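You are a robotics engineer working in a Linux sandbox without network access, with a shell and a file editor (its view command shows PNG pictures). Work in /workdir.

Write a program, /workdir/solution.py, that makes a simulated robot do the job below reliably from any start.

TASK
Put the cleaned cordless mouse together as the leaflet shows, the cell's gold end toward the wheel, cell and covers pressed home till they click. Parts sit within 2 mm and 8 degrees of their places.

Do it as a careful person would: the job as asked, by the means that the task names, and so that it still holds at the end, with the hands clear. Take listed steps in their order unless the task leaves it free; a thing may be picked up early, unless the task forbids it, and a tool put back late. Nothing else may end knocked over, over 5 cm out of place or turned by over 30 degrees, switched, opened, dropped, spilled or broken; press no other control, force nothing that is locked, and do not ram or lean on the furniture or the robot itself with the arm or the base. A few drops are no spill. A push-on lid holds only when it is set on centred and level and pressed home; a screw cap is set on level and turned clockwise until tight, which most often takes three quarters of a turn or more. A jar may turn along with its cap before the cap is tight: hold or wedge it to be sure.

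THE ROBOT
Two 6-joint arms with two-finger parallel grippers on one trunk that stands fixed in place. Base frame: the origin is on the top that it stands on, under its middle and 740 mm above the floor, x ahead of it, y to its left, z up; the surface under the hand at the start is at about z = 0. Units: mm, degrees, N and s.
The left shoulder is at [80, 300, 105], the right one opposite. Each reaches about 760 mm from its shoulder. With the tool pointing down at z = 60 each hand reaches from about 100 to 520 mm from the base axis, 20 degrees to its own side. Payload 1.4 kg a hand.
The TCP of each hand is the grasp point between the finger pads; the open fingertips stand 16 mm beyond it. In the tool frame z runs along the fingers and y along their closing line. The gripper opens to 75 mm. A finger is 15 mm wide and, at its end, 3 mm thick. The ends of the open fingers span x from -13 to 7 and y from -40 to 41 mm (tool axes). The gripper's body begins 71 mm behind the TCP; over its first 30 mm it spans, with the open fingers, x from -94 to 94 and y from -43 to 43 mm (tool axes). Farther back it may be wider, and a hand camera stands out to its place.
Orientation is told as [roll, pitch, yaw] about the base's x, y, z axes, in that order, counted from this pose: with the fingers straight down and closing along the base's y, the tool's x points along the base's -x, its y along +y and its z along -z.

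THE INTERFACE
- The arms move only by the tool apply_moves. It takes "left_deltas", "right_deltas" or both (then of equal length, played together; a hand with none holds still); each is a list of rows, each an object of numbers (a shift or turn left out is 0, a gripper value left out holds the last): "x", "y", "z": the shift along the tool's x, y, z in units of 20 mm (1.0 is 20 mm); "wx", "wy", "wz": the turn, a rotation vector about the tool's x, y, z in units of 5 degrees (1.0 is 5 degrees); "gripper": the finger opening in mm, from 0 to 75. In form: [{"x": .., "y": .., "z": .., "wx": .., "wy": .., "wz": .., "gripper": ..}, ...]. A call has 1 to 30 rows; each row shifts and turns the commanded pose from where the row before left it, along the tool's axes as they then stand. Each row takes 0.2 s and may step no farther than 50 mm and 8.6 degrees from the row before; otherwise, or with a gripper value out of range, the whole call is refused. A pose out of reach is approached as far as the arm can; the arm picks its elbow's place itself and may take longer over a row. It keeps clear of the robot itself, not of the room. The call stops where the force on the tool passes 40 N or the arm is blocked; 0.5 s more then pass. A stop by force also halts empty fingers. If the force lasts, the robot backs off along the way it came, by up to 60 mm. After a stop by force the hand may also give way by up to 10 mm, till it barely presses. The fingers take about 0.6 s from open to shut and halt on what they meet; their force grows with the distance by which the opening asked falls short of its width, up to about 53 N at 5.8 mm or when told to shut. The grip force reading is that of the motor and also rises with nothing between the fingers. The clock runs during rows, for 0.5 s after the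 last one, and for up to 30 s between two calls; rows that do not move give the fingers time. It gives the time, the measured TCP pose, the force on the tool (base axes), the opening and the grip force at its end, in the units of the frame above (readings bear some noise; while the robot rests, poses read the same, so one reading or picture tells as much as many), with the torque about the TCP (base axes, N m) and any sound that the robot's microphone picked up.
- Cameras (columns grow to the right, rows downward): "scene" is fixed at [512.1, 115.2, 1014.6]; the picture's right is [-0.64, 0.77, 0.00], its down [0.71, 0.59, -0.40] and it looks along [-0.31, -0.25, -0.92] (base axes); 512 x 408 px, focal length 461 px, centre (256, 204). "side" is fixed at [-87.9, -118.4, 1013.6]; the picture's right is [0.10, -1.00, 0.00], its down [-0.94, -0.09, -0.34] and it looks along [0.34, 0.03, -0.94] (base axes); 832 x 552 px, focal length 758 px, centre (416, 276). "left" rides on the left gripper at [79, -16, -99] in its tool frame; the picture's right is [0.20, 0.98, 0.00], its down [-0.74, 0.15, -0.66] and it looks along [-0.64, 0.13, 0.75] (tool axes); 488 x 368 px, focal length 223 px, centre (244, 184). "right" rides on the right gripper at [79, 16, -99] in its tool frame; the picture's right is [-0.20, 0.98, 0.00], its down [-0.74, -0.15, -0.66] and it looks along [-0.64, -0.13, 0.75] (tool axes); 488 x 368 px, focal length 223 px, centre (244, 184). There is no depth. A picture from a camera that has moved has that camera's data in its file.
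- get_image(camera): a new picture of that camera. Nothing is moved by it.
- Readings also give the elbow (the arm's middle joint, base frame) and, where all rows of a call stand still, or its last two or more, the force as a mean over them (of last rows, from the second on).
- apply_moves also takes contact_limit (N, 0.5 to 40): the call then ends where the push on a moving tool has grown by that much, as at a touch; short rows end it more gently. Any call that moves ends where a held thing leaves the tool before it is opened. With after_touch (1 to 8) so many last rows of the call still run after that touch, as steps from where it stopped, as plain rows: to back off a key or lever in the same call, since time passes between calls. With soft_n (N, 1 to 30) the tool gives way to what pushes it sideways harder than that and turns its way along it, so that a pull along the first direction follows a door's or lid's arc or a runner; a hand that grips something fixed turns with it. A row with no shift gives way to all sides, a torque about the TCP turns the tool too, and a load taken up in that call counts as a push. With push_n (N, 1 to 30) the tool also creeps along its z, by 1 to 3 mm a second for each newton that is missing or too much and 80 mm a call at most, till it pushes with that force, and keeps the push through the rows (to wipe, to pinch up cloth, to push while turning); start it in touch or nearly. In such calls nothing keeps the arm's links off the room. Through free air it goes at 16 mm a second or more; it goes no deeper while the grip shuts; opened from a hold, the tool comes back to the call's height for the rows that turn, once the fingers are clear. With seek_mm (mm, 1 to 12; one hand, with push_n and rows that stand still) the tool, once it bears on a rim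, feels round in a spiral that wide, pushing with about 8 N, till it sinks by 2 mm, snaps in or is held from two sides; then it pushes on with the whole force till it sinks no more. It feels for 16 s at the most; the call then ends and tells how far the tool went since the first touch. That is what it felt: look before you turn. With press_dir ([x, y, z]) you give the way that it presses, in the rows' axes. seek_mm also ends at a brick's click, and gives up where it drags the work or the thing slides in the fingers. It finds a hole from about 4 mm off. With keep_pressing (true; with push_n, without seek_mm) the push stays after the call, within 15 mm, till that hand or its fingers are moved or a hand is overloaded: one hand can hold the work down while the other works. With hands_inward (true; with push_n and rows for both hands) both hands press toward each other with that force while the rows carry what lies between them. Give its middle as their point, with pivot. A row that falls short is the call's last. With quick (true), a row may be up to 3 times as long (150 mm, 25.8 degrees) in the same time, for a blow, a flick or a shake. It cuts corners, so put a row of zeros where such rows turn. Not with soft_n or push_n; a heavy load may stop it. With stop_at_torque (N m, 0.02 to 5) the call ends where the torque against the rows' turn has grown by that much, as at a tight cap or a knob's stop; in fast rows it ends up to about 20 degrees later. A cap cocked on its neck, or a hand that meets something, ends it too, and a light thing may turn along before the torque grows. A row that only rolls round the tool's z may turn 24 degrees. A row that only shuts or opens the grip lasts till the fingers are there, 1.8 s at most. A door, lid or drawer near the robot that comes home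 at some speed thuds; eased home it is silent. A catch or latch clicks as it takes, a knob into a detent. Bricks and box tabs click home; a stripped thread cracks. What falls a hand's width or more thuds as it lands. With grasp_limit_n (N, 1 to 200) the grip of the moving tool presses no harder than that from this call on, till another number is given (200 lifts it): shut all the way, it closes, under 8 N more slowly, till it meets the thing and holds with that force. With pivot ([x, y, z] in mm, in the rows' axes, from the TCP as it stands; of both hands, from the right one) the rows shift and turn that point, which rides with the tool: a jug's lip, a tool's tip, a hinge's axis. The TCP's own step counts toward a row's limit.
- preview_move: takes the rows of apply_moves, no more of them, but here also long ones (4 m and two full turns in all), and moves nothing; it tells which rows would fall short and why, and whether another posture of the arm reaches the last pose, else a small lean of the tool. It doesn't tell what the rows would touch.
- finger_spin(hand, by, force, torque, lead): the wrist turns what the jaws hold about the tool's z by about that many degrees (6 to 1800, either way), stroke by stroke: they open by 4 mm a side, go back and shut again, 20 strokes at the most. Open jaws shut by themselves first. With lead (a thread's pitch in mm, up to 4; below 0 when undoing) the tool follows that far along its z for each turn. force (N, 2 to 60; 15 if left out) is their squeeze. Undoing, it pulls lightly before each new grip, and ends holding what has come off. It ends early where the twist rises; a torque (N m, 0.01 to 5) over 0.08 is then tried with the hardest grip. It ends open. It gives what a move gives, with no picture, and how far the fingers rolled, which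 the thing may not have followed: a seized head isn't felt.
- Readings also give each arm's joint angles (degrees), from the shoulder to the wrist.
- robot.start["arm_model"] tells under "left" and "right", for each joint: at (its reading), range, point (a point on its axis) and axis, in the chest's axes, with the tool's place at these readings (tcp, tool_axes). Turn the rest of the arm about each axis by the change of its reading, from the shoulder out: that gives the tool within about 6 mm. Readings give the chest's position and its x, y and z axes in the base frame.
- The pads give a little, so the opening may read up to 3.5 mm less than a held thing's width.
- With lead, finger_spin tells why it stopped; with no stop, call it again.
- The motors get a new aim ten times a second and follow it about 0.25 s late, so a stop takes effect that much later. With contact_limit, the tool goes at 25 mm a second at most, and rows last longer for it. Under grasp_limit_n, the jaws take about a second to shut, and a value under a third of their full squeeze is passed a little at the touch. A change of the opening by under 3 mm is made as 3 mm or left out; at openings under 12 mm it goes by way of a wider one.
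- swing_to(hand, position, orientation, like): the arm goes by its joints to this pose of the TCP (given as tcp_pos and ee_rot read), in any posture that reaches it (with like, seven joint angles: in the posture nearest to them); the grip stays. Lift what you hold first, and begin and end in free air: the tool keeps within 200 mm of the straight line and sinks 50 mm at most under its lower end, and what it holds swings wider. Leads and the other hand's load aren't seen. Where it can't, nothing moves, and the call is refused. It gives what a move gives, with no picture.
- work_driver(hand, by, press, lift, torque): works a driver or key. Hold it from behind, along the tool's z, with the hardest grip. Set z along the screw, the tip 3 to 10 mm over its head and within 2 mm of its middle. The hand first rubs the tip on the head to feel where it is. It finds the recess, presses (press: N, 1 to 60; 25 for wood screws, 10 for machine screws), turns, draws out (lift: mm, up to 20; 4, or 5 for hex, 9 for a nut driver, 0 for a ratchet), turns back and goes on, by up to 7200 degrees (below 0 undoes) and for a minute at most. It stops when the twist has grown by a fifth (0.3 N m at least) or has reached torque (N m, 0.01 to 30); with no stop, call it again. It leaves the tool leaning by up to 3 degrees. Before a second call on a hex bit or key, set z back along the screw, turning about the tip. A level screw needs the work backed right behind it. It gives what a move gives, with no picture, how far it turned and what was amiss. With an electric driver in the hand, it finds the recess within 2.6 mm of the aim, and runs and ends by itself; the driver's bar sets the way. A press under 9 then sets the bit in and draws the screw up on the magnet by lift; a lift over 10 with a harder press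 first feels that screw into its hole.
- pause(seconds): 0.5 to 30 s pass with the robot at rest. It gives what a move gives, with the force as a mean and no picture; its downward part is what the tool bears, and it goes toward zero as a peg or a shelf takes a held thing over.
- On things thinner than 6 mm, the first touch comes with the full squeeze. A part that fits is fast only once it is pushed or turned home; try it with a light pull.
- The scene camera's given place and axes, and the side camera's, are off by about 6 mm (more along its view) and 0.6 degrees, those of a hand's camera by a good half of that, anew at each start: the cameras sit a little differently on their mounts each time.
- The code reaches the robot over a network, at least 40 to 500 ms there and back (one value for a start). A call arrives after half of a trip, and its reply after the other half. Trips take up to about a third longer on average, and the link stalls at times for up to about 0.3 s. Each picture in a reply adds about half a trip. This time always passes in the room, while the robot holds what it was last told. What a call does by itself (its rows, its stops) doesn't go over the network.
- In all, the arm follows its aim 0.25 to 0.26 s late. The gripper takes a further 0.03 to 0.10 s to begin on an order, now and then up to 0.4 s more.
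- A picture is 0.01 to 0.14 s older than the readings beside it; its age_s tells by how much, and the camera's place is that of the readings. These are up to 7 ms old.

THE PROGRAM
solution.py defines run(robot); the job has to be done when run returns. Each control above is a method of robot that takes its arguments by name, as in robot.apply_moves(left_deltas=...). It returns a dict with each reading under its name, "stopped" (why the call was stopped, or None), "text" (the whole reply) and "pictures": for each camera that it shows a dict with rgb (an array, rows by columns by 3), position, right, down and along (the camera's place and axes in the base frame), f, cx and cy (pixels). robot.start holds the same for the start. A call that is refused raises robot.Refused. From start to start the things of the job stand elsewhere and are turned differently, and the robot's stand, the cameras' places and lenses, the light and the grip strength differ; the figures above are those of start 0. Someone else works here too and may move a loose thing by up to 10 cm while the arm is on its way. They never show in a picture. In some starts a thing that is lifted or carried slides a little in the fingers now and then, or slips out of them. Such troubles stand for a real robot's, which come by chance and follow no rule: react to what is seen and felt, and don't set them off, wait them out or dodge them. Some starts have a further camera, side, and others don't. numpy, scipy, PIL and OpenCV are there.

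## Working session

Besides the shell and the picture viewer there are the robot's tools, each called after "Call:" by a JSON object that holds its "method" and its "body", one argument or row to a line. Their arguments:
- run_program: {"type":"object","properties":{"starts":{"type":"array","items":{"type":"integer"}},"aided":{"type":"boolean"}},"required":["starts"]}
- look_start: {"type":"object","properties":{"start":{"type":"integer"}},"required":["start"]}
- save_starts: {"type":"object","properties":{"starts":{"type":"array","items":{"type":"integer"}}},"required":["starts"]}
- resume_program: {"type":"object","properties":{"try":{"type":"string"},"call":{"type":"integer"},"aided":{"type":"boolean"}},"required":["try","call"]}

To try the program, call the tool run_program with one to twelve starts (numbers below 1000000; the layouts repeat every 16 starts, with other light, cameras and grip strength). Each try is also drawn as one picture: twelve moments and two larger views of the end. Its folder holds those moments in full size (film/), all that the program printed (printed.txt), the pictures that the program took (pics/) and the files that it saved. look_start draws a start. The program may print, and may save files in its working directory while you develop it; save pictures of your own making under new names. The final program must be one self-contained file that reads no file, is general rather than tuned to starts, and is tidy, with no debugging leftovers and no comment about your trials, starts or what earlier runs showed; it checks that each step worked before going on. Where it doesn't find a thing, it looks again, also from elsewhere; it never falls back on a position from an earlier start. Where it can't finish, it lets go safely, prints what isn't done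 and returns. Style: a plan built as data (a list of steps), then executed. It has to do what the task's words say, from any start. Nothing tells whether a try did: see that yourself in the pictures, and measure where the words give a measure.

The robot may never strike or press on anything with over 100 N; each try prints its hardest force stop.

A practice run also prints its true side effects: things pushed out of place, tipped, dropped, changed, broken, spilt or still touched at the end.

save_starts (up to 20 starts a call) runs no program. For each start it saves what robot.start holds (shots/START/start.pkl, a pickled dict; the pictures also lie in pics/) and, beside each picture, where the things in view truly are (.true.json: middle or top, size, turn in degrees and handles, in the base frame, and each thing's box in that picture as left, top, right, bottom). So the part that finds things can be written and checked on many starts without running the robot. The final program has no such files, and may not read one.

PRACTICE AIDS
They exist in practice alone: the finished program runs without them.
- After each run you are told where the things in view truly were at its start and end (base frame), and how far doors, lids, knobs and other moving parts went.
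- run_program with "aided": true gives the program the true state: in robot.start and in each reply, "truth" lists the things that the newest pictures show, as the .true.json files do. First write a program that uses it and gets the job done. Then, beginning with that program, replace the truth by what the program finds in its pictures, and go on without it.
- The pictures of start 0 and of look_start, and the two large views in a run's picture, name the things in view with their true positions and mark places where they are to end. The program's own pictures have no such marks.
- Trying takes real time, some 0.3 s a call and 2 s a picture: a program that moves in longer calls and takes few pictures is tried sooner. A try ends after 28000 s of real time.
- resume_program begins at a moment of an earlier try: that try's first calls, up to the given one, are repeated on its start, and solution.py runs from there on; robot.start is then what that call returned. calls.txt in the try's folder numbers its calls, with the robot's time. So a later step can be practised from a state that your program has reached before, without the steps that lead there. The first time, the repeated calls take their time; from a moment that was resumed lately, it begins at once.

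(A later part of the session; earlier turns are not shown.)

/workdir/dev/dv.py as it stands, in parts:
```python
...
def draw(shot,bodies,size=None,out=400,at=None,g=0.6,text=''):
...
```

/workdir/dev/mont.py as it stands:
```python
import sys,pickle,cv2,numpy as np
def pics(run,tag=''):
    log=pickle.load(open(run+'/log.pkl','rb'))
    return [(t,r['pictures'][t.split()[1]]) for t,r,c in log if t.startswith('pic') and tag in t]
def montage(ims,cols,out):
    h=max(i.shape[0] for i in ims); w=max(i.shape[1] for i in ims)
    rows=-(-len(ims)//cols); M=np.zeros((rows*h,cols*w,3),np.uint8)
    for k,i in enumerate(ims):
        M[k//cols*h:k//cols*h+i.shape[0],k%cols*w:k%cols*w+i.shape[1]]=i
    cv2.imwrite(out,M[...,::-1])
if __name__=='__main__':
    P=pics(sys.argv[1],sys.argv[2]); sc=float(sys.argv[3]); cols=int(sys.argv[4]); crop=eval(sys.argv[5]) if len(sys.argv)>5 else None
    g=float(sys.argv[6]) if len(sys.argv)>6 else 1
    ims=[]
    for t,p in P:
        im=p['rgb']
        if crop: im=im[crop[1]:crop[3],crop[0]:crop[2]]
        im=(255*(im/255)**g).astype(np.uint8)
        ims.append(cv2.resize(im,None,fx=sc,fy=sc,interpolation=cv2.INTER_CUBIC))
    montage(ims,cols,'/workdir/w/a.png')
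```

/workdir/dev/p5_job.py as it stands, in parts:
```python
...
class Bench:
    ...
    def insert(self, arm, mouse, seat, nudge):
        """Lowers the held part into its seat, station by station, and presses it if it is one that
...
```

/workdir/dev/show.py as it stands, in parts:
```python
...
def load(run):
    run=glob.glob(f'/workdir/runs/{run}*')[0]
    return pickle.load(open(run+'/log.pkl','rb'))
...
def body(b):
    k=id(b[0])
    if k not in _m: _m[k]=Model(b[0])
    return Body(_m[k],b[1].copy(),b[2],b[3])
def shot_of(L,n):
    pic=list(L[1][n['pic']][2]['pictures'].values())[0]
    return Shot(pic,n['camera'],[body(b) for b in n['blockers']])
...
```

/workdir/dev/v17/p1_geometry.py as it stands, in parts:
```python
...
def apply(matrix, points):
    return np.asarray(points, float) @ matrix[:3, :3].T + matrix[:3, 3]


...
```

```bash
cd /workdir/dev; sed -n 431,850p p5_job.py; cat p9_dev.py
```

```text
        """Boxes round the other things on the table."""
        return [Body(self.parts[name].bounds, place) for name, place in self.places.items() if name not in names]

    def efforts(self, part, places, ways, in_mouse=False, force=0):
        """For each way to hold a part, the effort of holding it at the easiest of these places."""
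        things = self.things_but(part.name, in_mouse and MOUSE.name)
        return {way: self.blame[part.name, way] + self.blame[part.name, way.arm, way.side]
                + min(self.effort(way.arm, place @ part.hold(way), part.opening(way), things, force) for place in places)
                for way in ways}

    def picking(self, part, force=0):
        """For each way to hold a part, the effort of taking it so."""
        efforts = self.efforts(part, [self.locate(part.name)], self.ways(part), part.name in self.inside, force)
        return {way: efforts[way] + abs(way.pitch) / 3 + min(way.pitch, 0) ** 2 / 50 + abs(way.slant) * 0.8
                for way in efforts}

    def placing(self, part, mouse):
        """For each way to hold a part, the effort of fitting it so into a mouse that lies there."""
        least, best, most = part.pitches
        pitches = {way: pitch_of(part.seats[0] @ part.hold(way)) for way in self.ways(part) if not way.slant}
        ways = [way for way in pitches if least < pitches[way] < most]
        efforts = self.efforts(part, [mouse @ seat for seat in part.seats], ways, True, FORCES[-1] * part.clicks)
        return {way: efforts[way] + min(abs(pitches[way] - best) * 1.3, 30) + max(0, -part.view * way.side) for way in ways}

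    def turning(self, part):
        """For each way to hold an upset part, the effort of laying it down so in its next lie."""
        pitches = {way: abs(pitch_of(inverse(part.onward[1]) @ part.hold(way))) for way in self.ways(part)}
        return {way: 6 * (pitch - min(pitches.values())) for way, pitch in pitches.items() if pitch < 76}

    def free_places(self, part, yaws):
        """Poses on the free table between the arms, the roomiest first, with a cost for each."""
        rim = np.vstack([part.rim, part.rim / 2, (0, 0, 0)])
        tree, spots = cKDTree(np.vstack([self.taken_but_for(part), (0, 0)])), []
        for x, y, yaw in itertools.product(range(170, 360, 20), range(-200, 201, 20), yaws):
            place = flat(x, y, part.rest, yaw)
            room = tree.query(apply(place, rim)[:, :2])[0].min()
            if room > 18:
                spots.append((2 * max(0, 42 - room) + length(place[:2, 3] - (230, 0)) / 10, place))
        return by_cost(spots)

    def taken_but_for(self, part):
        """The points of the table that are taken by other things than this part."""
        if part.name not in self.places:
            return self.taken
        return self.taken[length(self.taken - self.places[part.name][:2, 3]) > 1.4 * part.radius + 18]

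    # ---- taking up and setting down

    def go_to(self, part, costs):
        """Takes a hand over a part, for the cheapest way to hold it that the robot allows. Gives that way."""
        place = self.locate(part.name)
        for way in sorted((way for way in costs if costs[way] < np.inf), key=costs.get)[:20]:
            if abs(way.arm.opening - part.opening(way)) > 3:
                way.arm.fingers(part.opening(way))
            self.trying = (part.name, way)
            if self.travel(way.arm, place @ part.hold(way), HOVER + 10):
                note('go to', part.name, way.arm.side, *way[1:], costs[way])
                return way
        raise Trouble(f'no hand reaches the {part.name}')

    def home_in(self, part, way, stages):
        """Steers the hand by its camera to heights over its hold on a part, each within a tolerance.
        Gives the part's pose, or None if it turns out that the hold has to be chosen anew."""
        arm, (thing, lie) = way.arm, self.carrier(part)
        body = self.spot(arm, thing)
        if body is None:
            self.taken = np.zeros((0, 2))
            return None
        if not arm.reaches(levelled(body.pose) @ lie @ part.hold(way)):
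            self.shun()
            return None
        for height, tolerance in stages:
            floor = -np.inf
            for attempt in range(5):
                goal = shift(z=height) @ levelled(body.pose) @ lie @ part.hold(way)
                raised = max(0, floor - goal[2, 3])
                goal = shift(z=raised) @ goal
                misses = abs(gap(arm.tool, goal)) / tolerance
                note('near', gap(arm.tool, goal))
                if attempt and misses.max() < 1.2 + 0.25 * attempt:
                    break
                floor = max(floor, arm.settle(goal, tolerance))
                body = self.track(arm, thing, body)
            if raised > 9 or misses.max() > 3:
                arm.rise(HOVER)
                raise Trouble(f'the fingers do not get to the {part.name}')
        return levelled(body.pose) @ lie

    def take(self, part, costs):
        """Takes a part up in the cheapest way that the robot allows. Gives that way, or None if it has to
        be chosen anew."""
        way = self.go_to(part, costs)
        arm, grip, lift = way.arm, part.hold(way), self.lifts[way.arm, part.name]
        place = self.home_in(part, way, [(part.top - part.grip[2] + 8, (2.5, 2.5, 4, 3, 3, 3)),
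                                         (lift, (1.3, 1.3, 1.1, 2.5, 2.5, 2.5))])
        if place is None:
            return None
        offset = (inverse(place) @ arm.tool @ inverse(grip))[:3, 3]
        arm.fingers(0, part.squeeze)
        note('gripped', arm.opening, arm.skew)
        if not part.width - 4.5 < arm.opening < part.width + 2.5 + abs(way.slant) / 6:
            self.lifts[arm, part.name] += 2.5 if arm.opening > part.width else -2.5
            arm.fingers(max(arm.opening + 4, part.opening(way)))
            arm.rise(HOVER)
            raise Trouble(f'the grip on the {part.name} failed')
        self.taken = self.taken_but_for(part)
        self.places.pop(part.name, None)
        arm.held, arm.grip = part, part.hold(way._replace(slant=0))
        arm.in_hand = inverse(arm.grip) @ shift(0, -offset[1], -offset[2])
        if part.name in self.inside:
            self.draw_out(arm, place @ inverse(self.carrier(part)[1]))
        arm.rise(HOVER - 15)
        self.check_grip(arm)
        return way

    def draw_out(self, arm, mouse):
        """Lifts a part a little out of the mouse, which lies at that pose; puts it back if the mouse comes along."""
        name, lie, before = arm.held.name, self.inside[arm.held.name], arm.tool
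        self.lies_inside(name, None)
        arm.rise(15)
        shot = arm.look()
        stays, comes = (shot.slide(Body(self.mouse.model, at), 4) for at in (mouse, arm.tool @ inverse(before) @ mouse))
        note('draw out', stays, comes)
        if comes > stays:
            arm.lower(shift(z=-4) @ before)
            self.let_go(arm)
            self.lies_inside(name, lie)
            raise Trouble(f'the {name} sticks in the mouse')

    @staticmethod
    def let_go(arm):
        part, arm.held = arm.held, None
        arm.fingers(min(75, max(arm.opening, part.width) + part.slack))
        arm.rise(HOVER - 5)

    @staticmethod
    def landing(arm, most):
        """The tool's poses, in the frame of the held part as it is to lie, when that first touches the
        table and when it lies flat. If the hand would have to tip by more than the given angle for
        that, the part's lower end is drawn along the table till it has swung round in the fingers."""
        grip = inverse(arm.in_hand)
        rest = pitch_of(grip) - np.clip(pitch_of(grip), -most, most)
        end = grip @ PADS @ turn(y=-rest) @ inverse(PADS)
        points = arm.held.model.points
        heights = apply(end @ arm.in_hand, points)[:, 2]
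        depth = points[:, 2].min() - heights.min() if rest else 0
        side = np.sign(points[heights.argmin(), 1] - (grip @ PADS)[1, 3])
        return shift(0, 1.5 * side * depth, depth) @ end, end

    def hover(self, arm, places):
        """Takes the held part over the best of these places. Gives that, and the tool's poses for the landing."""
        things, opening = self.things_but(), arm.opening + arm.held.slack
        pitch, options = abs(pitch_of(inverse(arm.in_hand))), []
        for most in [40] + [angle for angle in (32, 22, 10) if angle < pitch]:
            holds, extra = self.landing(arm, most), 1.5 * max(0, pitch - most)
            options += [(cost + extra, (place, *(place @ hold for hold in holds))) for cost, place in places]

        def effort(option):
            first, last = option[1:]
            least = self.effort(arm, last, opening, things)
            return least if least == np.inf or np.allclose(first, last) else max(least, self.effort(arm, first, opening))

        for _, option in cheapest(options, effort, 6):
            if self.travel(arm, option[1], 25):
                return option
        raise Trouble(f'there is no place for the {arm.held.name}')

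    def set_down(self, arm, places):
        """Puts what the hand holds on the table, at one of these places, each given with its cost."""
        part = arm.held
        for _ in range(3):
            place, first, last = self.hover(arm, places)
            before = arm.in_hand
            self.feel(arm)
            if within(gap(before, arm.in_hand), 6, 6, 9):
                break
        note('set down', part.name, place, gap(last, first)[:3], pitch_of(last))
        self.wary |= not np.allclose(first, last)
        arm.land([shift(z=12) @ first, first, last, shift(z=-6) @ last])
        self.places[part.name] = place
        self.surveyed.discard(part.name)
        self.taken = np.vstack([self.taken, apply(place, part.model.points)[:, :2]])
        self.let_go(arm)

    def move(self, part, places):
        """Lays a part at one of these places, each given with its cost, unless it turns out not to lie
        where it was seen. Gives whether it did."""
        def laying(way):
            square = way._replace(slant=0)
            best = cheapest(places, lambda place: self.efforts(part, [place], [square])[square])
            return best[0][0] - places[0][0] if best else np.inf

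        picking = by_cost((effort, way) for way, effort in self.picking(part).items())
        costs = {way: effort + 10 * REGRIP for effort, way in picking}
        way = self.take(part, {**costs, **{way: cost for cost, way in cheapest(picking[:20], laying, 5)}})
        if way:
            self.set_down(way.arm, places)
        return way is not None

    def turn_over(self, arm):
        """Puts the upset part that a hand holds down in its next lie."""
        part, lie = arm.held.onward
        arm.held, arm.in_hand, self.parts[part.name] = part, arm.in_hand @ lie, part
        self.set_down(arm, self.room_for(part, range(0, 360, 30)))

    def bring(self, name):
        """Takes a part with a grip in which it can be fitted, laying it otherwise first if need be."""
        for _ in range(9):
            self.locate(name)
            part = self.parts[name]
            placing = self.turning(part) if part.onward else self.placing(part, self.locate(MOUSE.name))
            picking, best = self.picking(part), min(placing, key=placing.get)
            costs = {way: picking[way] + placing[way] + 2 * way.arm.parked for way in placing}
            worth = REGRIP * (2 if part.onward else 1) + self.blame[name, best.arm, best.side]
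            note('bring', name, min(costs.values()), placing[best])
            if placing[best] > 1.5 * REGRIP and name not in self.inside and self.set_out(MOUSE.name):
                continue
            if min(costs.values()) > placing[best] + worth:
                self.move(part, by_cost((cost + 2 * min(self.efforts(part, [place], [best])[best], REGRIP), place)
                                        for cost, place in self.room_for(part, range(0, 360, 30))[:240]))
                continue
            way = self.take(part, costs)
            if way and part.onward:
                self.turn_over(way.arm)
            elif way:
                return way
        raise Trouble(f'there is no grip in which the {name} can be fitted')

    def room_for(self, part, yaws):
        """The free places for a part; the scene is looked at first if something has been moved."""
        if not len(self.taken):
            self.survey()
        return self.free_places(part, yaws)

    # ---- putting a part in

    def carry(self, way):
        """Takes the held part over its seat. Gives the mouse's body and the seat."""
        arm, part = way.arm, way.arm.held
        for _ in range(4):
            place, force = self.locate(MOUSE.name), FORCES[-1] * part.clicks
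            goals = [place @ seat @ inverse(arm.in_hand) for seat in part.seats]
            efforts = [self.effort(arm, goal, arm.opening, force=force) for goal in goals]
            best = np.argmin(efforts)
            if efforts[best] > 1.5 * REGRIP or not self.travel(arm, goals[best]):
                raise Trouble(f'the {part.name} needs another grip')
            mouse = self.spot(arm, self.mouse)
            if mouse:
                self.check_grip(arm, mouse)
                return mouse, part.seats[best]
            self.taken = np.zeros((0, 2))
        raise Trouble('the mouse does not lie still')

    @staticmethod
    def held_in(arm, mouse):
        """The held part's pose in the shell."""
        return inverse(mouse.pose) @ arm.tool @ arm.in_hand

    def insert(self, arm, mouse, seat, nudge):
        """Lowers the held part into its seat, station by station, and presses it if it is one that
        clicks. Gives the mouse's body and whether the part may be let go."""
        part = arm.held
        for number, (offset, height, tolerance) in enumerate(part.way_in):
            if number:
                arm.rise(height - gap(seat, self.held_in(arm, mouse))[2])
                mouse = self.watch(arm, mouse)
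            for attempt in range(7):
                goal = levelled(mouse.pose) @ shift(0, offset + nudge, height) @ seat
                off = gap(arm.tool @ arm.in_hand, goal)
                note('station', height, off)
                if (attempt or number) and within(off, tolerance * (1 + attempt / 8), 2.5, 2.5):
                    break
                arm.settle(goal @ inverse(arm.in_hand), (0.55 * tolerance, 0.55 * tolerance, 1.5, 1.2, 1.2, 0.9))
                mouse = self.watch(arm, mouse)
            if not within(off, tolerance + 2, 6, 6):
                return mouse, False
        arm.lower(shift(*off[:2], off[2] - height - 4) @ arm.tool)
        if not self.clicked():
            mouse = self.watch(arm, mouse, touching=True)
            off = gap(seat, self.held_in(arm, mouse))
            note('down', off)
            if not (within(off, 3.2, 6, 8) if part.clicks else within(off, 2.5, 3.5, 6)):
                return mouse, False
        for force in FORCES[:2] if part.clicks else ():
            if not self.clicked():
                arm.lean(force)
                note('leaned', force, self.clicked())
        return mouse, True

    def put_in(self, name):
        """Fetches a part, lets it go in its seat and looks how it lies there."""
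        way = self.bring(name)
        arm, part = way.arm, way.arm.held
        mouse, seat = self.carry(way)
        for nudge in NUDGES:
            mouse, home = self.insert(arm, mouse, seat, nudge)
            lie = self.held_in(arm, mouse)
            if home:
                self.let_go(arm)
                return self.examine(arm, part, mouse.pose, [seat, lie])
            arm.rise(max(8, part.way_in[0][1] + 4 - gap(seat, lie)[2]))
            mouse = self.watch(arm, mouse)
            self.check_grip(arm, mouse)
        raise Trouble(f'the {name} does not go home')

    def press(self, name):
        """Presses on top of a part that lies in its seat, with the fingertips."""
        part = self.parts[name]
        top = replace(part, grip=(0, part.grip[1] / 3, part.top), slants=(0,))
        way = self.go_to(top, {way: effort + abs(way.pitch) for way, effort in self.picking(top, FORCES[-1]).items()})
        arm = way.arm
        arm.fingers(part.thumb, 15)
        place = self.home_in(top, way, [(9, (0.9, 0.9, 2, 2, 2, 4))])
        if place is None:
            return
        arm.lower(shift(z=-16) @ arm.tool)
        for force in (*FORCES, FORCES[-1] + 5):
            if not self.clicked():
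                arm.lean(force)
        note('pressed', self.clicked())
        arm.rise(HOVER - 15)
        if not self.clicked():
            self.vain_presses += 1
            self.examine(arm, part, place @ inverse(self.carrier(part)[1]), [self.inside[name], *part.seats])

    # ---- the steps

    def set_out(self, name):
        """Lays the mouse where the hands can work on it, unless it lies well enough. Gives whether it did."""
        def awkwardness(place):
            return sum(min(40, max(self.effort(arm, place @ shift(0, y, 14) @ MOUSE.hold(Way(arm, side, 0, 0)), 60, force=20)
                                   for y in (-18, 34))) for arm in self.arms for side in (1, -1))

        def toil(place):
            return sum(min(effort + min(picking[way], REGRIP) for way, effort in self.placing(part, place).items())
                       for part, picking in pickings.items())

        for _ in range(4):
            present = self.locate(name)
            pickings = {part: self.picking(part) for part in self.parts.values()
                        if part.name in self.places and part is not self.mouse}
            spots = self.room_for(self.mouse, range(45, 136, 15))[:70]
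            spots = by_cost(((cost + awkwardness(place)) / 2, place) for cost, place in spots)
            spots = [(cost, place @ turn(z=yaw)) for cost, place in spots for yaw in (0, 180)]
            best = by_cost((cost + toil(place), place) for cost, place in spots[:6])
            note('set out', toil(present), best[:2])
            if not best or toil(present) < best[0][0] + REGRIP / 2:
                return False
            if self.move(self.mouse, best + [(cost + best[-1][0], place) for cost, place in spots[6:]]):
                return True
        raise Trouble('the mouse does not lie still')

    def fit(self, name):
        """Puts a part into its seat in the mouse, and presses it home if it is one that clicks."""
        if not self.clicked():
            self.locate(name)
            if not self.seated(name) or self.vain_presses > 1:
                self.vain_presses = 0
                self.put_in(name)
        if self.parts[name].clicks and self.seated(name) and not self.clicked():
            self.press(name)
        part = self.parts[name]
        if not (self.clicked() if part.clicks else self.seated(name)):
            raise Trouble(f'the {name} is not home')
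        lie = self.inside.get(name, np.eye(4))
        self.lies_inside(name, min(part.seats, key=lambda seat: length(gap(seat, lie))))

    def free_hands(self):
        """Puts down whatever a hand holds, on the free table near it."""
        for arm in self.arms:
            if arm.held:
                part, here = arm.held, levelled(arm.tool @ arm.in_hand)
                self.survey()
                spots = self.free_places(part, yaw_of(here) + np.arange(0, 360, 30))
                self.set_down(arm, [(cost + length(gap(here, place)) / 10, place) for cost, place in spots])

    def withdraw(self, _):
        """Takes both arms well clear of the mouse."""
        for arm in self.arms:
            self.park(arm)

    def carry_out(self, step, name):
        """Tries a step of the plan until it has worked. Gives None, or what went wrong last."""
        self.begin_step()
        for _ in range(ATTEMPTS):
            try:
                self.free_hands()
                step(self, name)
                return None
            except (Trouble, self.robot.Refused) as trouble:
                note('TROUBLE', trouble)
                self.shun()
                self.wary, reason = True, str(trouble)
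        return reason


PLAN = [('lay the shell within easy reach', Bench.set_out, 'mouse'),
        ('seat the board on its pins', Bench.fit, 'board'),
        ('drop the wheel into its forks', Bench.fit, 'wheel'),
        ('press the cell in, gold end toward the wheel', Bench.fit, 'cell'),
        ('press the button cover on', Bench.fit, 'button cover'),
        ('press the palm cover on', Bench.fit, 'palm cover')]


def run(robot):
    bench = Bench(robot)
    for number, (_, step, name) in enumerate(PLAN):
        reason = bench.carry_out(step, name)
        if reason and step is not Bench.set_out:
            print(f'Gave up: {reason}. Not done:', '; '.join(words for words, _, _ in PLAN[number:]))
            break
    reason = bench.carry_out(Bench.withdraw, None)
    if reason:
        print(f'The hands are not clear: {reason}.')




# ---- development only
import pickle, time, traceback
CALLS, NOTES = [], []
def _fmt(a):
    if isinstance(a, np.ndarray) and a.shape == (4, 4): return f'<{a[0,3]:.1f} {a[1,3]:.1f} {a[2,3]:.1f} yaw {yaw_of(a):.1f} tilt {np.degrees(np.arccos(np.clip(a[2,2],-1,1))):.1f}>'
    if isinstance(a, np.ndarray): return '[' + ' '.join(f'{x:.1f}' for x in a.ravel()) + ']'
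    if isinstance(a, (float, np.floating)): return f'{a:.2f}'
    if isinstance(a, (tuple, list)): return '(' + ' '.join(map(_fmt, a)) + ')'
    return str(a)
def note(*args, shot=None, bodies=()):
    text = f'{len(CALLS)} ' + ' '.join(map(_fmt, args))
    entry = dict(text=text, call=len(CALLS), kind=args[0])
    if shot is not None:
        pic = max([i for i, c in enumerate(CALLS) if c[0] == 'get_image'], default=None)
        pack = lambda bs: [(b.model.pieces, b.pose.copy(), b.spread, b.expected) for b in bs if b is not None]
        entry.update(pic=pic, camera=shot.camera, blockers=pack(shot.blockers), bodies=pack(bodies))
    NOTES.append(entry)
class Recorder:
    def __init__(self, robot): self._r = robot; self.start = robot.start; self.Refused = robot.Refused
    def __getattr__(self, name):
        def call(**kw):
            try: reply = getattr(self._r, name)(**kw)
            except self._r.Refused as e:
                CALLS.append((name, kw, ('refused', str(e)))); raise
            CALLS.append((name, kw, reply)); return reply
        return call
_run = run
def run(robot):
    t = time.process_time()
    try: _run(Recorder(robot))
    except Exception: note('CRASH', traceback.format_exc()); print(traceback.format_exc()[-600:])
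    note('cpu', time.process_time() - t)
    open('notes.txt', 'w').write('\n'.join(n['text'] for n in NOTES) + '\n')
    pickle.dump((robot.start, CALLS, NOTES), open('log.pkl', 'wb'))
```

```bash
cd /workdir/dev; ls ../runs | tail -12; cat show.py; cat flow.sh; grep -n -E "DEV|TROUBLE|rummag|examine|survey|search" ../runs/021_start98/notes.txt | cut -c1-200 | head -70
```

```text
020_start17
020_start2
020_start3
020_start4
021_start101
021_start102
021_start103
021_start104
021_start105
021_start96
021_start98
021_start99
"""show.py RUN call,call,... [size] [out] [cols] [raw]"""
import sys
from dv import *
def load(run):
    run=glob.glob(f'/workdir/runs/{run}*')[0]
    return pickle.load(open(run+'/log.pkl','rb'))
_m={}
def body(b):
    k=id(b[0])
    if k not in _m: _m[k]=Model(b[0])
    return Body(_m[k],b[1].copy(),b[2],b[3])
def shot_of(L,n):
    pic=list(L[1][n['pic']][2]['pictures'].values())[0]
    return Shot(pic,n['camera'],[body(b) for b in n['blockers']])
if __name__=='__main__':
    L=load(sys.argv[1]); calls=[int(x) for x in sys.argv[2].split(',')]
    size=float(sys.argv[3]) if len(sys.argv)>3 else 150; out=int(sys.argv[4]) if len(sys.argv)>4 else 400; cols=int(sys.argv[5]) if len(sys.argv)>5 else 3
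    raw=len(sys.argv)>6
    ims=[]
    for n in L[2]:
        if n['call'] in calls and 'pic' in n:
            s=shot_of(L,n); bs=[body(b) for b in n['bodies']]
            if not bs: ims.append(cv2.resize(s.rgb.astype(np.uint8),(out,int(out*.75)))); continue
            at=apply(bs[-1].pose,bs[-1].model.points.mean(0))
            if raw: ims.append(draw(s,[],size,out,at=at,text=n['text'][:50]))
            ims.append(draw(s,bs,size,out,at=at,text=n['text'][:50]))
    montage(ims,cols,'/workdir/w/a.png')
#!/bin/bash
# flow.sh RUNGLOB [max]: compact story of a run
for d in /workdir/runs/$1; do echo "== $(basename $d)"; grep -E "^[0-9]+ (TROUBLE|CRASH|go to|set down|DEV|spot|leaned|pressed|rummaged|search|draw)" $d/notes.txt | sed -E 's/button cover/BC/; s/palm cover/PC/; s/ tilt [0-9.]+//; s/go to //; s/ right / R /; s/ left / L /; s/spot [a-zA-Z]+ ([0-9]+) 0\.([0-9]+) [0-9.]+/see\1 \2/; s/\.[0-9]+//g; s/TROUBLE/!!/; s/leaned //; s/ True/+/; s/ False/-/; s/ yaw//; s/ \[0 0 0\]//; s/the [a-z]+ arm was stopped \(stopped in row [0-9]+ \([a-z]+ hand\): //; s/; the commanded.*//' | cut -c1-110 | head -${2:-70} | tr '\n' '|'; echo; done
3:5 survey scene mouse 18 0.88 <349.0 -138.3 -5.4 yaw -45.6 tilt 1.1>
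4:5 survey scene board 16 0.75 <158.4 33.3 -0.3 yaw -104.0 tilt 0.3>
5:5 survey scene wheel 12 0.82 <185.9 188.7 11.8 yaw -167.9 tilt 0.1>
6:5 survey scene cell 7 0.87 <46.7 -63.5 6.6 yaw 6.1 tilt 0.9>
7:5 survey scene button cover 29 0.90 <308.1 -239.1 -1.2 yaw -168.6 tilt 0.9>
8:5 survey scene palm cover 29 0.85 <168.0 -324.8 -1.3 yaw -120.4 tilt 0.9>
33:47 DEV drop board [231.9 -45.7 85.6]
34:50 TROUBLE dropped
35:54 survey scene board 16 0.52 <231.7 -36.4 -0.1 yaw 119.5 tilt 0.2>
36:55 survey side board 16 0.50 <231.3 -32.8 0.0 yaw -118.6 tilt 0.1>
38:60 rummage 0.76 0.85 <201.1 -58.9 2.0 yaw -60.8 tilt 0.6>
39:60 rummaged board False 0.75 0.95 <-9.3 22.8 10.9 yaw -2.8 tilt 15.4>
40:61 examine board (0.86 0.19) ([-9.3 0.8 5.5 -9.8 12.2 -2.6]) 0.91 0.94
66:97 examine board (0.65 0.66) ([-0.1 0.4 0.1 -0.3 -1.3 -0.8]) 0.93 0.69
78:113 DEV drop wheel [224.8 -45.5 90.6]
79:116 TROUBLE dropped
80:120 survey scene wheel 12 0.55 <237.2 -52.0 12.2 yaw -45.7 tilt 0.0>
81:121 survey side wheel 12 0.54 <241.8 -25.7 12.7 yaw 45.8 tilt 0.2>
83:126 rummage 0.76 0.85 <201.2 -61.3 2.2 yaw -60.6 tilt 2.6>
84:126 rummaged wheel False 0.00 None None
85:129 search wheel 0.54 <205.9 -27.5 14.6 yaw -29.7 tilt 0.2>
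86:132 search wheel 0.50 <205.6 -200.4 7.7 yaw 14.2 tilt 0.1>
87:135 search wheel 0.43 <171.5 -98.1 -0.4 yaw -13.8 tilt 0.1>
88:138 search wheel 0.53 <538.8 181.0 13.7 yaw -107.6 tilt 0.3>
89:141 search wheel 0.53 <293.1 500.5 3.7 yaw 147.4 tilt 0.2>
90:144 search wheel 0.48 <523.3 494.5 11.8 yaw 119.4 tilt 0.0>
91:150 search wheel 0.54 <247.1 -40.4 0.2 yaw -120.5 tilt 0.0>
92:153 search wheel 0.60 <40.5 48.6 28.1 yaw -172.9 tilt 0.1>
93:156 search wheel 0.52 <353.9 299.9 12.7 yaw 165.7 tilt 0.2>
94:159 search wheel 0.51 <288.2 -237.3 12.5 yaw -67.3 tilt 0.1>
95:162 search wheel 0.49 <328.5 -238.4 22.4 yaw -170.5 tilt 0.4>
96:165 search wheel 0.00 None
97:165 TROUBLE the wheel was not found
98:168 survey scene wheel 12 0.54 <237.7 -51.7 12.1 yaw -44.8 tilt 0.0>
99:169 survey side wheel 12 0.54 <242.0 -25.8 12.7 yaw 45.5 tilt 0.2>
101:173 rummage 0.71 0.86 <200.5 -63.2 4.5 yaw -61.0 tilt 2.0>
102:173 rummaged wheel False 0.00 None None
103:177 search wheel 0.54 <232.7 -162.0 12.2 yaw -164.2 tilt 0.0>
104:180 search wheel 0.51 <73.1 -226.6 8.3 yaw -2.4 tilt 0.2>
105:183 search wheel 0.43 <171.4 -44.9 28.1 yaw 148.4 tilt 0.3>
106:186 search wheel 0.54 <541.3 175.5 12.5 yaw 71.6 tilt 0.1>
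107:189 search wheel 0.52 <292.5 501.0 3.5 yaw 147.2 tilt 0.0>
108:192 search wheel 0.56 <77.2 398.8 -2.7 yaw -14.1 tilt 0.0>
109:198 search wheel 0.52 <233.6 -57.8 23.5 yaw -106.8 tilt 0.1>
110:201 search wheel 0.60 <503.5 -10.5 13.2 yaw 164.9 tilt 0.1>
111:204 search wheel 0.54 <354.3 305.1 11.0 yaw -13.6 tilt 0.1>
112:207 search wheel 0.48 <293.7 -234.6 2.4 yaw 110.9 tilt 0.6>
113:210 search wheel 0.50 <326.8 -241.5 33.5 yaw 10.8 tilt 0.7>
114:213 search wheel 0.00 None
115:213 TROUBLE the wheel was not found
116:216 survey scene wheel 12 0.55 <237.7 -51.5 12.2 yaw -44.6 tilt 0.0>
117:217 survey side wheel 12 0.54 <241.8 -25.8 12.7 yaw 45.6 tilt 0.2>
119:222 rummage 0.74 0.82 <208.7 -60.1 5.6 yaw -59.7 tilt 0.3>
120:222 rummaged wheel True 0.45 0.15 <9.0 70.7 37.6 yaw -120.0 tilt 2.3>
121:229 search wheel 0.57 <203.6 -24.2 15.2 yaw 29.6 tilt 0.1>
122:232 search wheel 0.48 <433.2 -141.8 10.8 yaw -123.8 tilt 0.3>
123:235 search wheel 0.45 <244.9 -18.0 30.8 yaw -167.3 tilt 0.3>
124:238 search wheel 0.55 <540.4 177.4 13.3 yaw 71.8 tilt 0.1>
125:241 search wheel 0.53 <292.5 501.2 3.7 yaw 146.9 tilt 0.1>
126:244 search wheel 0.49 <270.5 456.8 20.8 yaw -106.4 tilt 0.3>
127:250 search wheel 0.60 <241.4 232.0 12.7 yaw 163.7 tilt 0.1>
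128:253 search wheel 0.50 <40.2 61.0 19.2 yaw 177.8 tilt 0.1>
129:256 search wheel 0.53 <353.2 318.8 12.8 yaw -12.9 tilt 0.0>
130:259 search wheel 0.49 <279.6 -242.1 31.2 yaw 113.1 tilt 0.3>
131:262 search wheel 0.50 <304.7 -272.4 33.5 yaw -177.9 tilt 0.0>
132:265 search wheel 0.00 None
133:265 TROUBLE the wheel was not found
134:268 survey scene wheel 12 0.57 <238.4 -50.9 12.2 yaw -43.8 tilt 0.0>
135:269 survey side wheel 12 0.53 <241.7 -25.7 12.7 yaw 45.9 tilt 0.2>
137:273 rummage 0.74 0.83 <201.0 -61.6 2.9 yaw -60.7 tilt 2.3>
```

```bash
cd /workdir/dev; for s in 99 102 103 104; do echo == $s; grep -E "DEV|TROUBLE|rummag|examine|draw" ../runs/021_start$s/notes.txt | cut -c1-170 | head -32; done
```

```text
== 99
23 TROUBLE the left arm was stopped (stopped in row 26 (left hand): the held thing left the tool; the commanded pose is now the measured one)
46 DEV drop board [266.9 -21.9 87.8]
49 TROUBLE dropped
69 TROUBLE the board needs another grip
110 TROUBLE the right arm was stopped (stopped in row 21 (right hand): the held thing left the tool; the commanded pose is now the measured one)
120 rummage 0.64 0.65 <262.8 -5.2 3.5 yaw -123.1 tilt 4.0>
120 rummaged board False 0.45 0.23 <12.1 -117.3 0.1 yaw 7.0 tilt 7.5>
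157 TROUBLE the board was not found
165 rummage 0.72 0.74 <267.0 0.0 9.7 yaw -123.3 tilt 2.6>
165 rummaged board False 0.56 0.40 <26.3 10.9 16.9 yaw -0.2 tilt 14.8>
166 examine board (0.80 0.34) ([24.8 -10.9 9.9 1.4 28.0 3.6]) 0.78 0.77
183 draw out 0.70 0.67
206 TROUBLE the mouse was lost from view
215 TROUBLE the right arm was stopped (stopped in row 26 (right hand): the held thing left the tool; the commanded pose is now the measured one)
225 rummage 0.72 0.69 <260.1 -5.4 7.3 yaw -124.1 tilt 1.0>
225 rummaged board False 0.00 None None
262 TROUBLE the board was not found
== 102
23 DEV drop mouse [202.8 0.9 79.1]
26 TROUBLE dropped
45 DEV drop board [188.5 51.4 86.4]
48 TROUBLE dropped
88 examine board (0.81 0.80) ([0.5 -0.2 -0.0 0.3 0.1 0.2]) 0.95 0.80
102 DEV drop wheel [243.9 7.7 83.0]
105 TROUBLE dropped
165 examine wheel (0.85 0.86) ([0.3 -0.7 1.2 0.9 -0.9 -178.9] [0.3 -0.7 1.2 -0.6 -0.6 1.1]) 0.89 0.86
184 DEV drop cell [198.3 3.0 71.7]
187 TROUBLE dropped
197 rummage 0.73 0.85 <212.2 3.7 4.5 yaw -86.9 tilt 1.9>
197 rummaged cell False 0.83 0.70 <0.5 -21.6 20.4 yaw 1.5 tilt 13.9>
198 examine cell (0.84 0.82) ([0.3 -0.4 7.2 15.3 -0.9 1.2]) 0.90 0.71
214 draw out 0.68 0.69
218 TROUBLE the cell sticks in the mouse
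236 draw out 0.69 0.67
238 TROUBLE the cell has slid in the fingers
295 examine cell (0.82 0.83) ([-0.2 1.1 -2.3 0.8 -1.0 0.5]) 0.81 0.77
310 DEV drop button cover [181.0 -50.5 109.6]
313 TROUBLE dropped
352 examine button cover (0.80 0.80) ([-0.1 0.7 -0.5 0.3 0.1 1.2]) 0.77 0.82
370 DEV drop palm cover [202.1 2.6 98.4]
373 TROUBLE dropped
383 rummage 0.39 0.44 <211.9 4.3 5.4 yaw -86.7 tilt 1.4>
393 TROUBLE the palm cover was lost from view
440 TROUBLE the mouse was not found
484 TROUBLE the mouse was not found
528 TROUBLE the mouse was not found
572 TROUBLE the mouse was not found
616 TROUBLE the mouse was not found
== 103
52 DEV drop board [194.9 154.1 72.7]
55 TROUBLE dropped
82 TROUBLE the board has slid in the fingers
87 TROUBLE the left arm was stopped (stopped in row 1 (left hand): the held thing left the tool; the commanded pose is now the measured one)
97 rummage 0.74 0.86 <223.4 -117.7 13.2 yaw 103.9 tilt 2.6>
97 rummaged board False 0.54 0.47 <56.2 29.2 8.6 yaw 163.8 tilt 1.3>
98 examine board (0.50 0.39) ([56.9 8.3 0.6 5.5 1.6 163.9]) 0.89 0.38
132 TROUBLE the grip on the board failed
205 TROUBLE there is no grip in which the board can be fitted
232 TROUBLE the grip on the board failed
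304 TROUBLE there is no grip in which the board can be fitted
== 104
50 DEV drop board [183.5 18.9 77.5]
53 TROUBLE dropped
64 rummage 0.26 0.00 <183.0 43.8 -12.4 yaw 104.0 tilt 0.0>
104 TROUBLE the board was not found
113 rummage 0.73 0.90 <252.4 -50.8 0.6 yaw 71.1 tilt 0.9>
113 rummaged board False 0.00 None None
156 TROUBLE the board was not found
164 rummage 0.72 0.85 <252.6 -51.1 0.9 yaw 71.0 tilt 1.3>
164 rummaged board False 0.00 None None
207 TROUBLE the board was not found
215 rummage 0.76 0.90 <252.8 -49.3 0.5 yaw 70.8 tilt 1.2>
215 rummaged board False 0.72 0.90 <2.5 28.9 8.1 yaw 1.8 tilt 8.8>
216 examine board (0.84 0.46) ([2.5 6.9 3.2 0.7 -8.7 1.5]) 0.87 0.91
230 TROUBLE the right arm was stopped (stopped in row 1 (right hand): the held thing left the tool; the commanded pose is now the measured one)
244 draw out 0.71 0.69
312 examine board (0.81 0.80) ([-0.5 0.2 0.5 -1.5 1.1 0.4]) 0.79 0.84
328 DEV drop wheel [227.3 -46.2 81.9]
331 TROUBLE dropped
341 rummage 0.80 0.82 <254.5 -52.3 0.2 yaw 72.1 tilt 1.1>
341 rummaged wheel False 0.00 None None
369 rummage 0.80 0.82 <254.4 -52.5 0.3 yaw 72.1 tilt 1.0>
369 rummaged wheel False 0.00 None None
412 TROUBLE the wheel was not found
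420 rummage 0.78 0.78 <254.6 -52.3 3.7 yaw 72.2 tilt 0.8>
420 rummaged wheel False 0.00 None None
445 rummage 0.78 0.76 <254.5 -52.8 3.4 yaw 72.1 tilt 0.7>
445 rummaged wheel False 0.00 None None
485 rummage 0.78 0.77 <254.7 -52.7 3.8 yaw 72.1 tilt 1.0>
485 rummaged wheel False 0.00 None None
551 TROUBLE there is no grip in which the wheel can be fitted
604 TROUBLE the grip on the wheel failed
614 TROUBLE the wheel was lost from view
```

```bash
cd /workdir/dev; export OMP_NUM_THREADS=1; cat > /tmp/m1.py <<'E'
import sys; sys.path.insert(0,'/workdir/dev')
from show import *
ims=[]
for run,calls in [('021_start98',[126,173]),('021_start99',[120,225]),('021_start102',[383]),('021_start103',[97]),('021_start104',[113,164,341])]:
    L=load(run)
    for n in L[2]:
        if n['call'] in calls and n['kind']=='rummage':
            s=shot_of(L,n); bs=[body(b) for b in n['bodies']]
            ims.append(draw(s,[],170,420,at=apply(bs[0].pose,(0,0,5)),text=run[9:]+' '+n['text'][:30]))
montage(ims,3,'/workdir/w/a.png')
E
python3 /tmp/m1.py; cat dv.py | head -60
```

```text
"""dev helpers"""
import pickle,glob,json,time
exec(''.join(open(f'/workdir/dev/{n}.py').read() for n in('p1_geometry','p2_models','p3_vision')))
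np.set_printoptions(precision=2,suppress=True,linewidth=220)
TN={'bottom shell':'mouse bottom shell','mouse':'mouse bottom shell','board':'mouse board','wheel':'mouse wheel','cell':'penlight cell','button cover':'button cover','palm cover':'palm cover'}
def truth(n):
    T={}
    for f in glob.glob(f'/workdir/shots/{n}/pics/*.true.json'):
        d=json.load(open(f)); d=d if isinstance(d,list) else d.get('things',d)
        for t in d:
            if t['centre'][1]<440: T[t['name']]=t
    return T
def draw(shot,bodies,size=None,out=400,at=None,g=0.6,text=''):
    X=apply(inverse(shot.camera),apply(bodies[0].pose,bodies[0].model.points.mean(0)) if at is None else at)
    size=size or np.ptp(bodies[0].model.points,axis=0).max()*1.7
    c=shot.pixels(X); k=out/(size*shot.focal/X[2]); M=np.array([[k,0,out/2-k*c[0]],[0,k,out/2-k*c[1]]])
    im=cv2.warpAffine((255*(shot.rgb/255)**g).astype(np.uint8),M,(out,out),flags=cv2.INTER_CUBIC)
    for b,col in zip(bodies,[(255,0,255),(255,255,0),(0,255,255)]*3):
        for p in np.round(shot.edges(b,list(bodies)+shot.blockers,True)[1]*k+M[:,2]).astype(int):
            if 0<=p[0]<out-1 and 0<=p[1]<out-1: im[p[1]:p[1]+1+(k>4),p[0]:p[0]+1+(k>4)]=col
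    cv2.putText(im,text,(3,14),0,.45,(0,0,0),3); cv2.putText(im,text,(3,14),0,.45,(255,255,255),1)
    return im
from mont import montage
```

View /workdir/w/a.png

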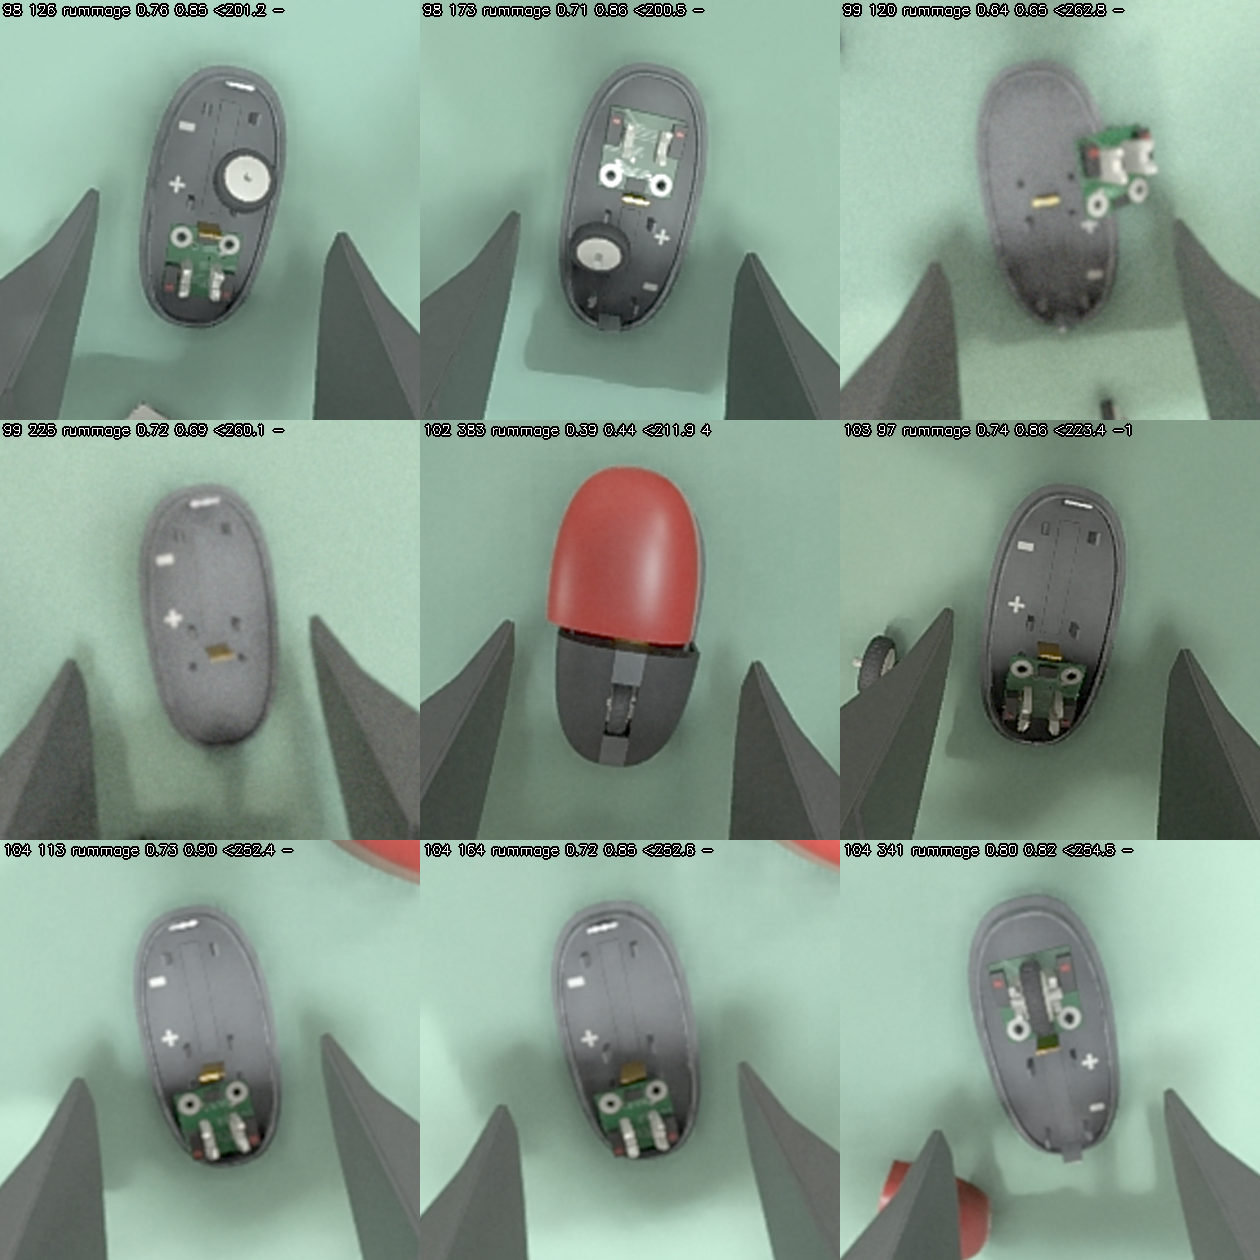

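```bash
cd /workdir/dev; export OMP_NUM_THREADS=1; sed -n '/^1[0-9][0-9] /p;/^2[0-3][0-9] /p' ../runs/021_start99/notes.txt | grep -v search | cut -c1-150 | head -80; cat > /tmp/m2.py <<'E'
import sys; sys.path.insert(0,'/workdir/dev')
from show import *
ims=[]
L=load('021_start99')
for n in L[2]:
    if n['kind']=='survey' and 'board' in n['text'] and n['call'] in range(110,240):
        s=shot_of(L,n)
        at=(286,-195,10) if n['call']>215 else (255,-15,10)
        ims.append(draw(s,[],220,400,at=at,text=n['text'][:30]))
montage(ims,3,'/workdir/w/a.png')
E
python3 /tmp/m2.py
```

```text
102 track board 0.73 0.85 [-1.0 -0.8 -0.0 0.6 0.2 0.3]
102 near [-1.5 -0.1 0.2 0.6 0.1 0.1]
103 gripped 15.20 [-6.6 2.8 4.1]
105 feel 0.70 0.67 [0.3 1.1 0.5 1.4 -0.2 1.0]
110 TROUBLE the right arm was stopped (stopped in row 21 (right hand): the held thing left the tool; the commanded pose is now the measured one)
114 survey scene board 16 0.46 <337.6 -103.1 -0.1 yaw 110.0 tilt 0.0>
115 survey side board 16 0.49 <367.2 -92.5 -0.0 yaw 25.0 tilt 0.4>
119 go to mouse right 1 19 0 6.33
120 rummage 0.64 0.65 <262.8 -5.2 3.5 yaw -123.1 tilt 4.0>
120 rummaged board False 0.45 0.23 <12.1 -117.3 0.1 yaw 7.0 tilt 7.5>
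157 TROUBLE the board was not found
160 survey scene board 16 0.47 <337.7 -103.1 -0.1 yaw 109.8 tilt 0.0>
161 survey side board 16 0.45 <372.3 -130.3 0.2 yaw 163.9 tilt 0.3>
164 go to mouse right -1 19 0 6.33
165 rummage 0.72 0.74 <267.0 0.0 9.7 yaw -123.3 tilt 2.6>
165 rummaged board False 0.56 0.40 <26.3 10.9 16.9 yaw -0.2 tilt 14.8>
166 examine board (0.80 0.34) ([24.8 -10.9 9.9 1.4 28.0 3.6]) 0.78 0.77
166 bring board 9.33 6.00
170 go to board right 1 10 0 9.33
171 spot mouse 33 0.68 0.59 <264.7 -6.3 -0.3 yaw -122.5 tilt 5.9>
172 near [-3.8 -14.1 -40.9 6.3 -2.6 1.5]
174 track mouse 0.67 0.52 [-6.6 -2.7 -1.4 -0.1 2.3 1.3]
174 near [3.0 5.6 -0.6 2.5 -1.4 1.3]
176 track mouse 0.69 0.44 [-1.2 -3.0 -1.1 0.3 0.4 0.3]
176 near [-0.6 2.0 -1.3 0.1 -0.1 0.3]
176 near [-0.6 2.0 -13.8 0.1 -0.1 0.3]
178 track mouse 0.67 0.47 [-0.8 -1.6 0.8 0.3 0.1 1.6]
178 near [0.2 1.9 1.5 0.1 0.0 1.6]
180 track mouse 0.66 0.50 [-0.2 0.5 -0.1 0.5 -0.1 0.1]
180 near [0.7 -0.0 -0.4 0.6 0.8 -0.3]
181 gripped 15.30 [-7.4 10.9 3.6]
183 draw out 0.70 0.67
185 feel 0.50 0.50 [-0.4 -2.0 0.6 13.1 -0.1 0.3]
188 spot mouse 18 0.64 0.45 <259.0 -13.4 -0.8 yaw -121.4 tilt 1.4>
189 feel 0.66 0.65 [-0.2 1.1 -2.6 -1.3 -0.6 0.3]
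189 station 21 [-0.7 1.9 -21.1 -0.1 -1.6 1.6]
193 watch (0.33 0.53) [-3.4 -0.2 2.4 -0.4 -0.2 0.3] [-0.2 -0.0 0.2 -0.1 -0.0 -1.1]
193 station 21 [1.1 3.0 2.8 -0.2 -0.2 2.0]
197 watch (0.34 0.49) [0.5 -0.6 1.0 -0.1 0.0 -0.3] [0.2 -0.0 -0.2 -0.3 0.0 0.1]
197 station 21 [-1.1 -0.7 0.6 -1.3 -0.2 -0.5]
199 watch (0.30 0.47) [-1.7 0.3 -1.2 -0.7 -0.4 0.6] [-0.1 0.5 -0.1 -0.2 -0.4 -0.2]
199 station 10.50 [-0.7 2.5 -0.5 -1.0 -0.7 0.5]
206 watch (0.29 0.54) [-0.6 -0.2 1.8 -0.4 -0.2 -0.7] [0.2 -0.2 0.0 0.4 0.0 0.4]
206 TROUBLE the mouse was lost from view
210 survey scene mouse 18 0.85 <259.2 -9.6 -5.9 yaw -119.8 tilt 0.6>
215 TROUBLE the right arm was stopped (stopped in row 26 (right hand): the held thing left the tool; the commanded pose is now the measured one)
219 survey scene board 16 0.46 <336.1 -106.8 -0.1 yaw 110.1 tilt 0.0>
220 survey side board 16 0.49 <166.4 33.8 -0.3 yaw 58.6 tilt 0.6>
224 go to mouse right -1 19 0 6.33
225 rummage 0.72 0.69 <260.1 -5.4 7.3 yaw -124.1 tilt 1.0>
225 rummaged board False 0.00 None None
```

View /workdir/w/a.png

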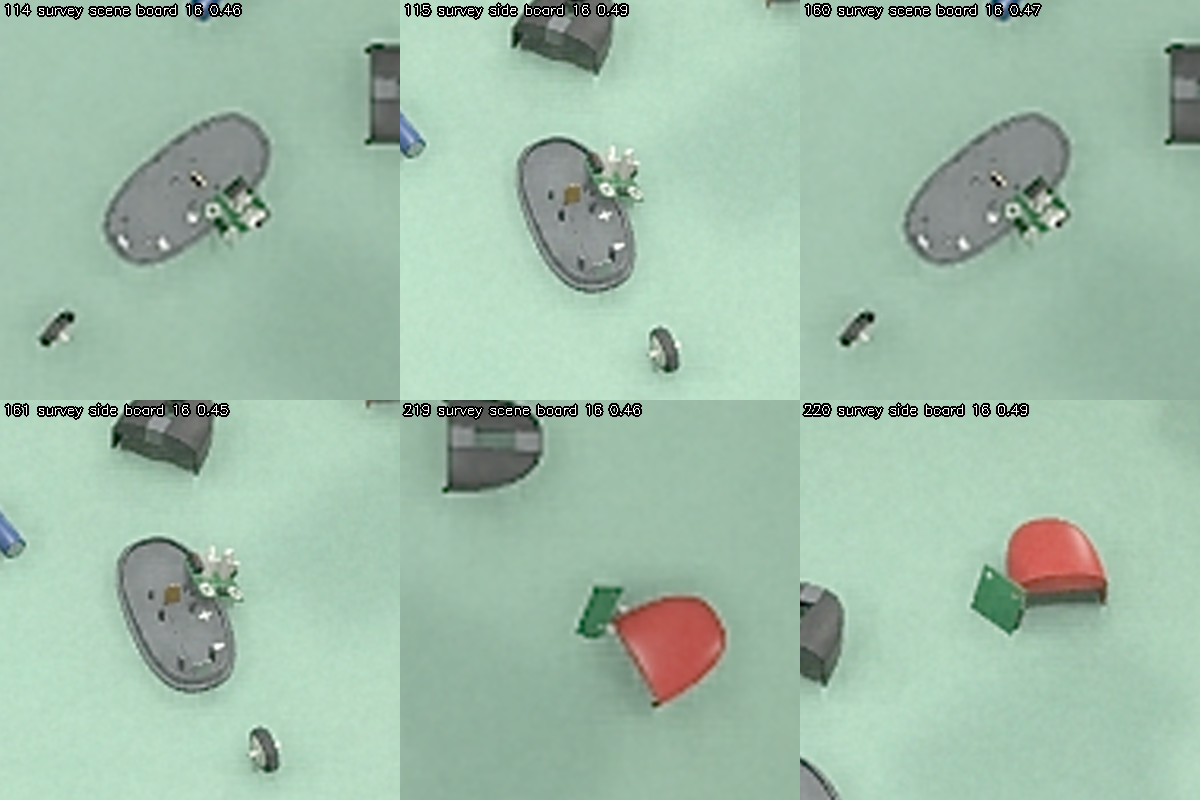

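```bash
cd /workdir/runs; for d in 01[2-9]_* 02*; do grep -H -E "left the tool|slipped|has slid" $d/notes.txt 2>/dev/null | sed -E 's/notes.txt://; s/the commanded.*//; s/TROUBLE//; s/the [a-z]+ arm was stopped \(stopped in//' | tr '\n' '|'; done | sed 's/|/\n/g' | cut -c1-110; ls | cut -d_ -f1 | uniq -c | tr '\n' ' '
```

```text
013_start25/68   row 22 (left hand): the held thing left the tool; 
014_start103/17   row 9 (right hand): the held thing left the tool; 
014_start103/17 FATAL bottom shell:  row 9 (right hand): the held thing left the tool; 
014_start99/32   row 1 (left hand): the held thing left the tool; 
014_start99/32 FATAL bottom shell:  row 1 (left hand): the held thing left the tool; 
017_start112/120  the board has slid in the fingers
017_start113/209  the palm cover has slid in the fingers
017_start114/128   row 9 (left hand): the held thing left the tool; 
017_start120/225  the palm cover has slid in the fingers
017_start120/461  the palm cover has slid in the fingers
017_start120/498   row 7 (left hand): the held thing left the tool; 
017_start123/23   row 13 (right hand): the held thing left the tool; 
019_start3/73   row 7 (left hand): the held thing left the tool; 
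019_start4/27   row 8 (left hand): the held thing left the tool; 
019_start4/57   row 2 (right hand): the held thing left the tool; 
020_start17/17  the mouse has slid in the fingers
020_start3/173   row 8 (right hand): the held thing left the tool; 
020_start3/261   row 15 (right hand): the held thing left the tool; 
020_start4/144   row 25 (right hand): the held thing left the tool; 
020_start4/189   row 9 (right hand): the held thing left the tool; 
021_start101/133  the board has slid in the fingers
021_start102/238  the cell has slid in the fingers
021_start103/82  the board has slid in the fingers
021_start103/87   row 1 (left hand): the held thing left the tool; 
021_start104/230   row 1 (right hand): the held thing left the tool; 
021_start105/98  the board has slid in the fingers
021_start99/23   row 26 (left hand): the held thing left the tool; 
021_start99/110   row 21 (right hand): the held thing left the tool; 
021_start99/215   row 26 (right hand): the held thing left the tool; 
      1 002       1 003       1 004       1 005       1 007       1 008       1 009       1 010       1 011       1 012       4 013      12 014       3 015       1 016      12 017       1 018       4 019       4 020       8 021 
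```

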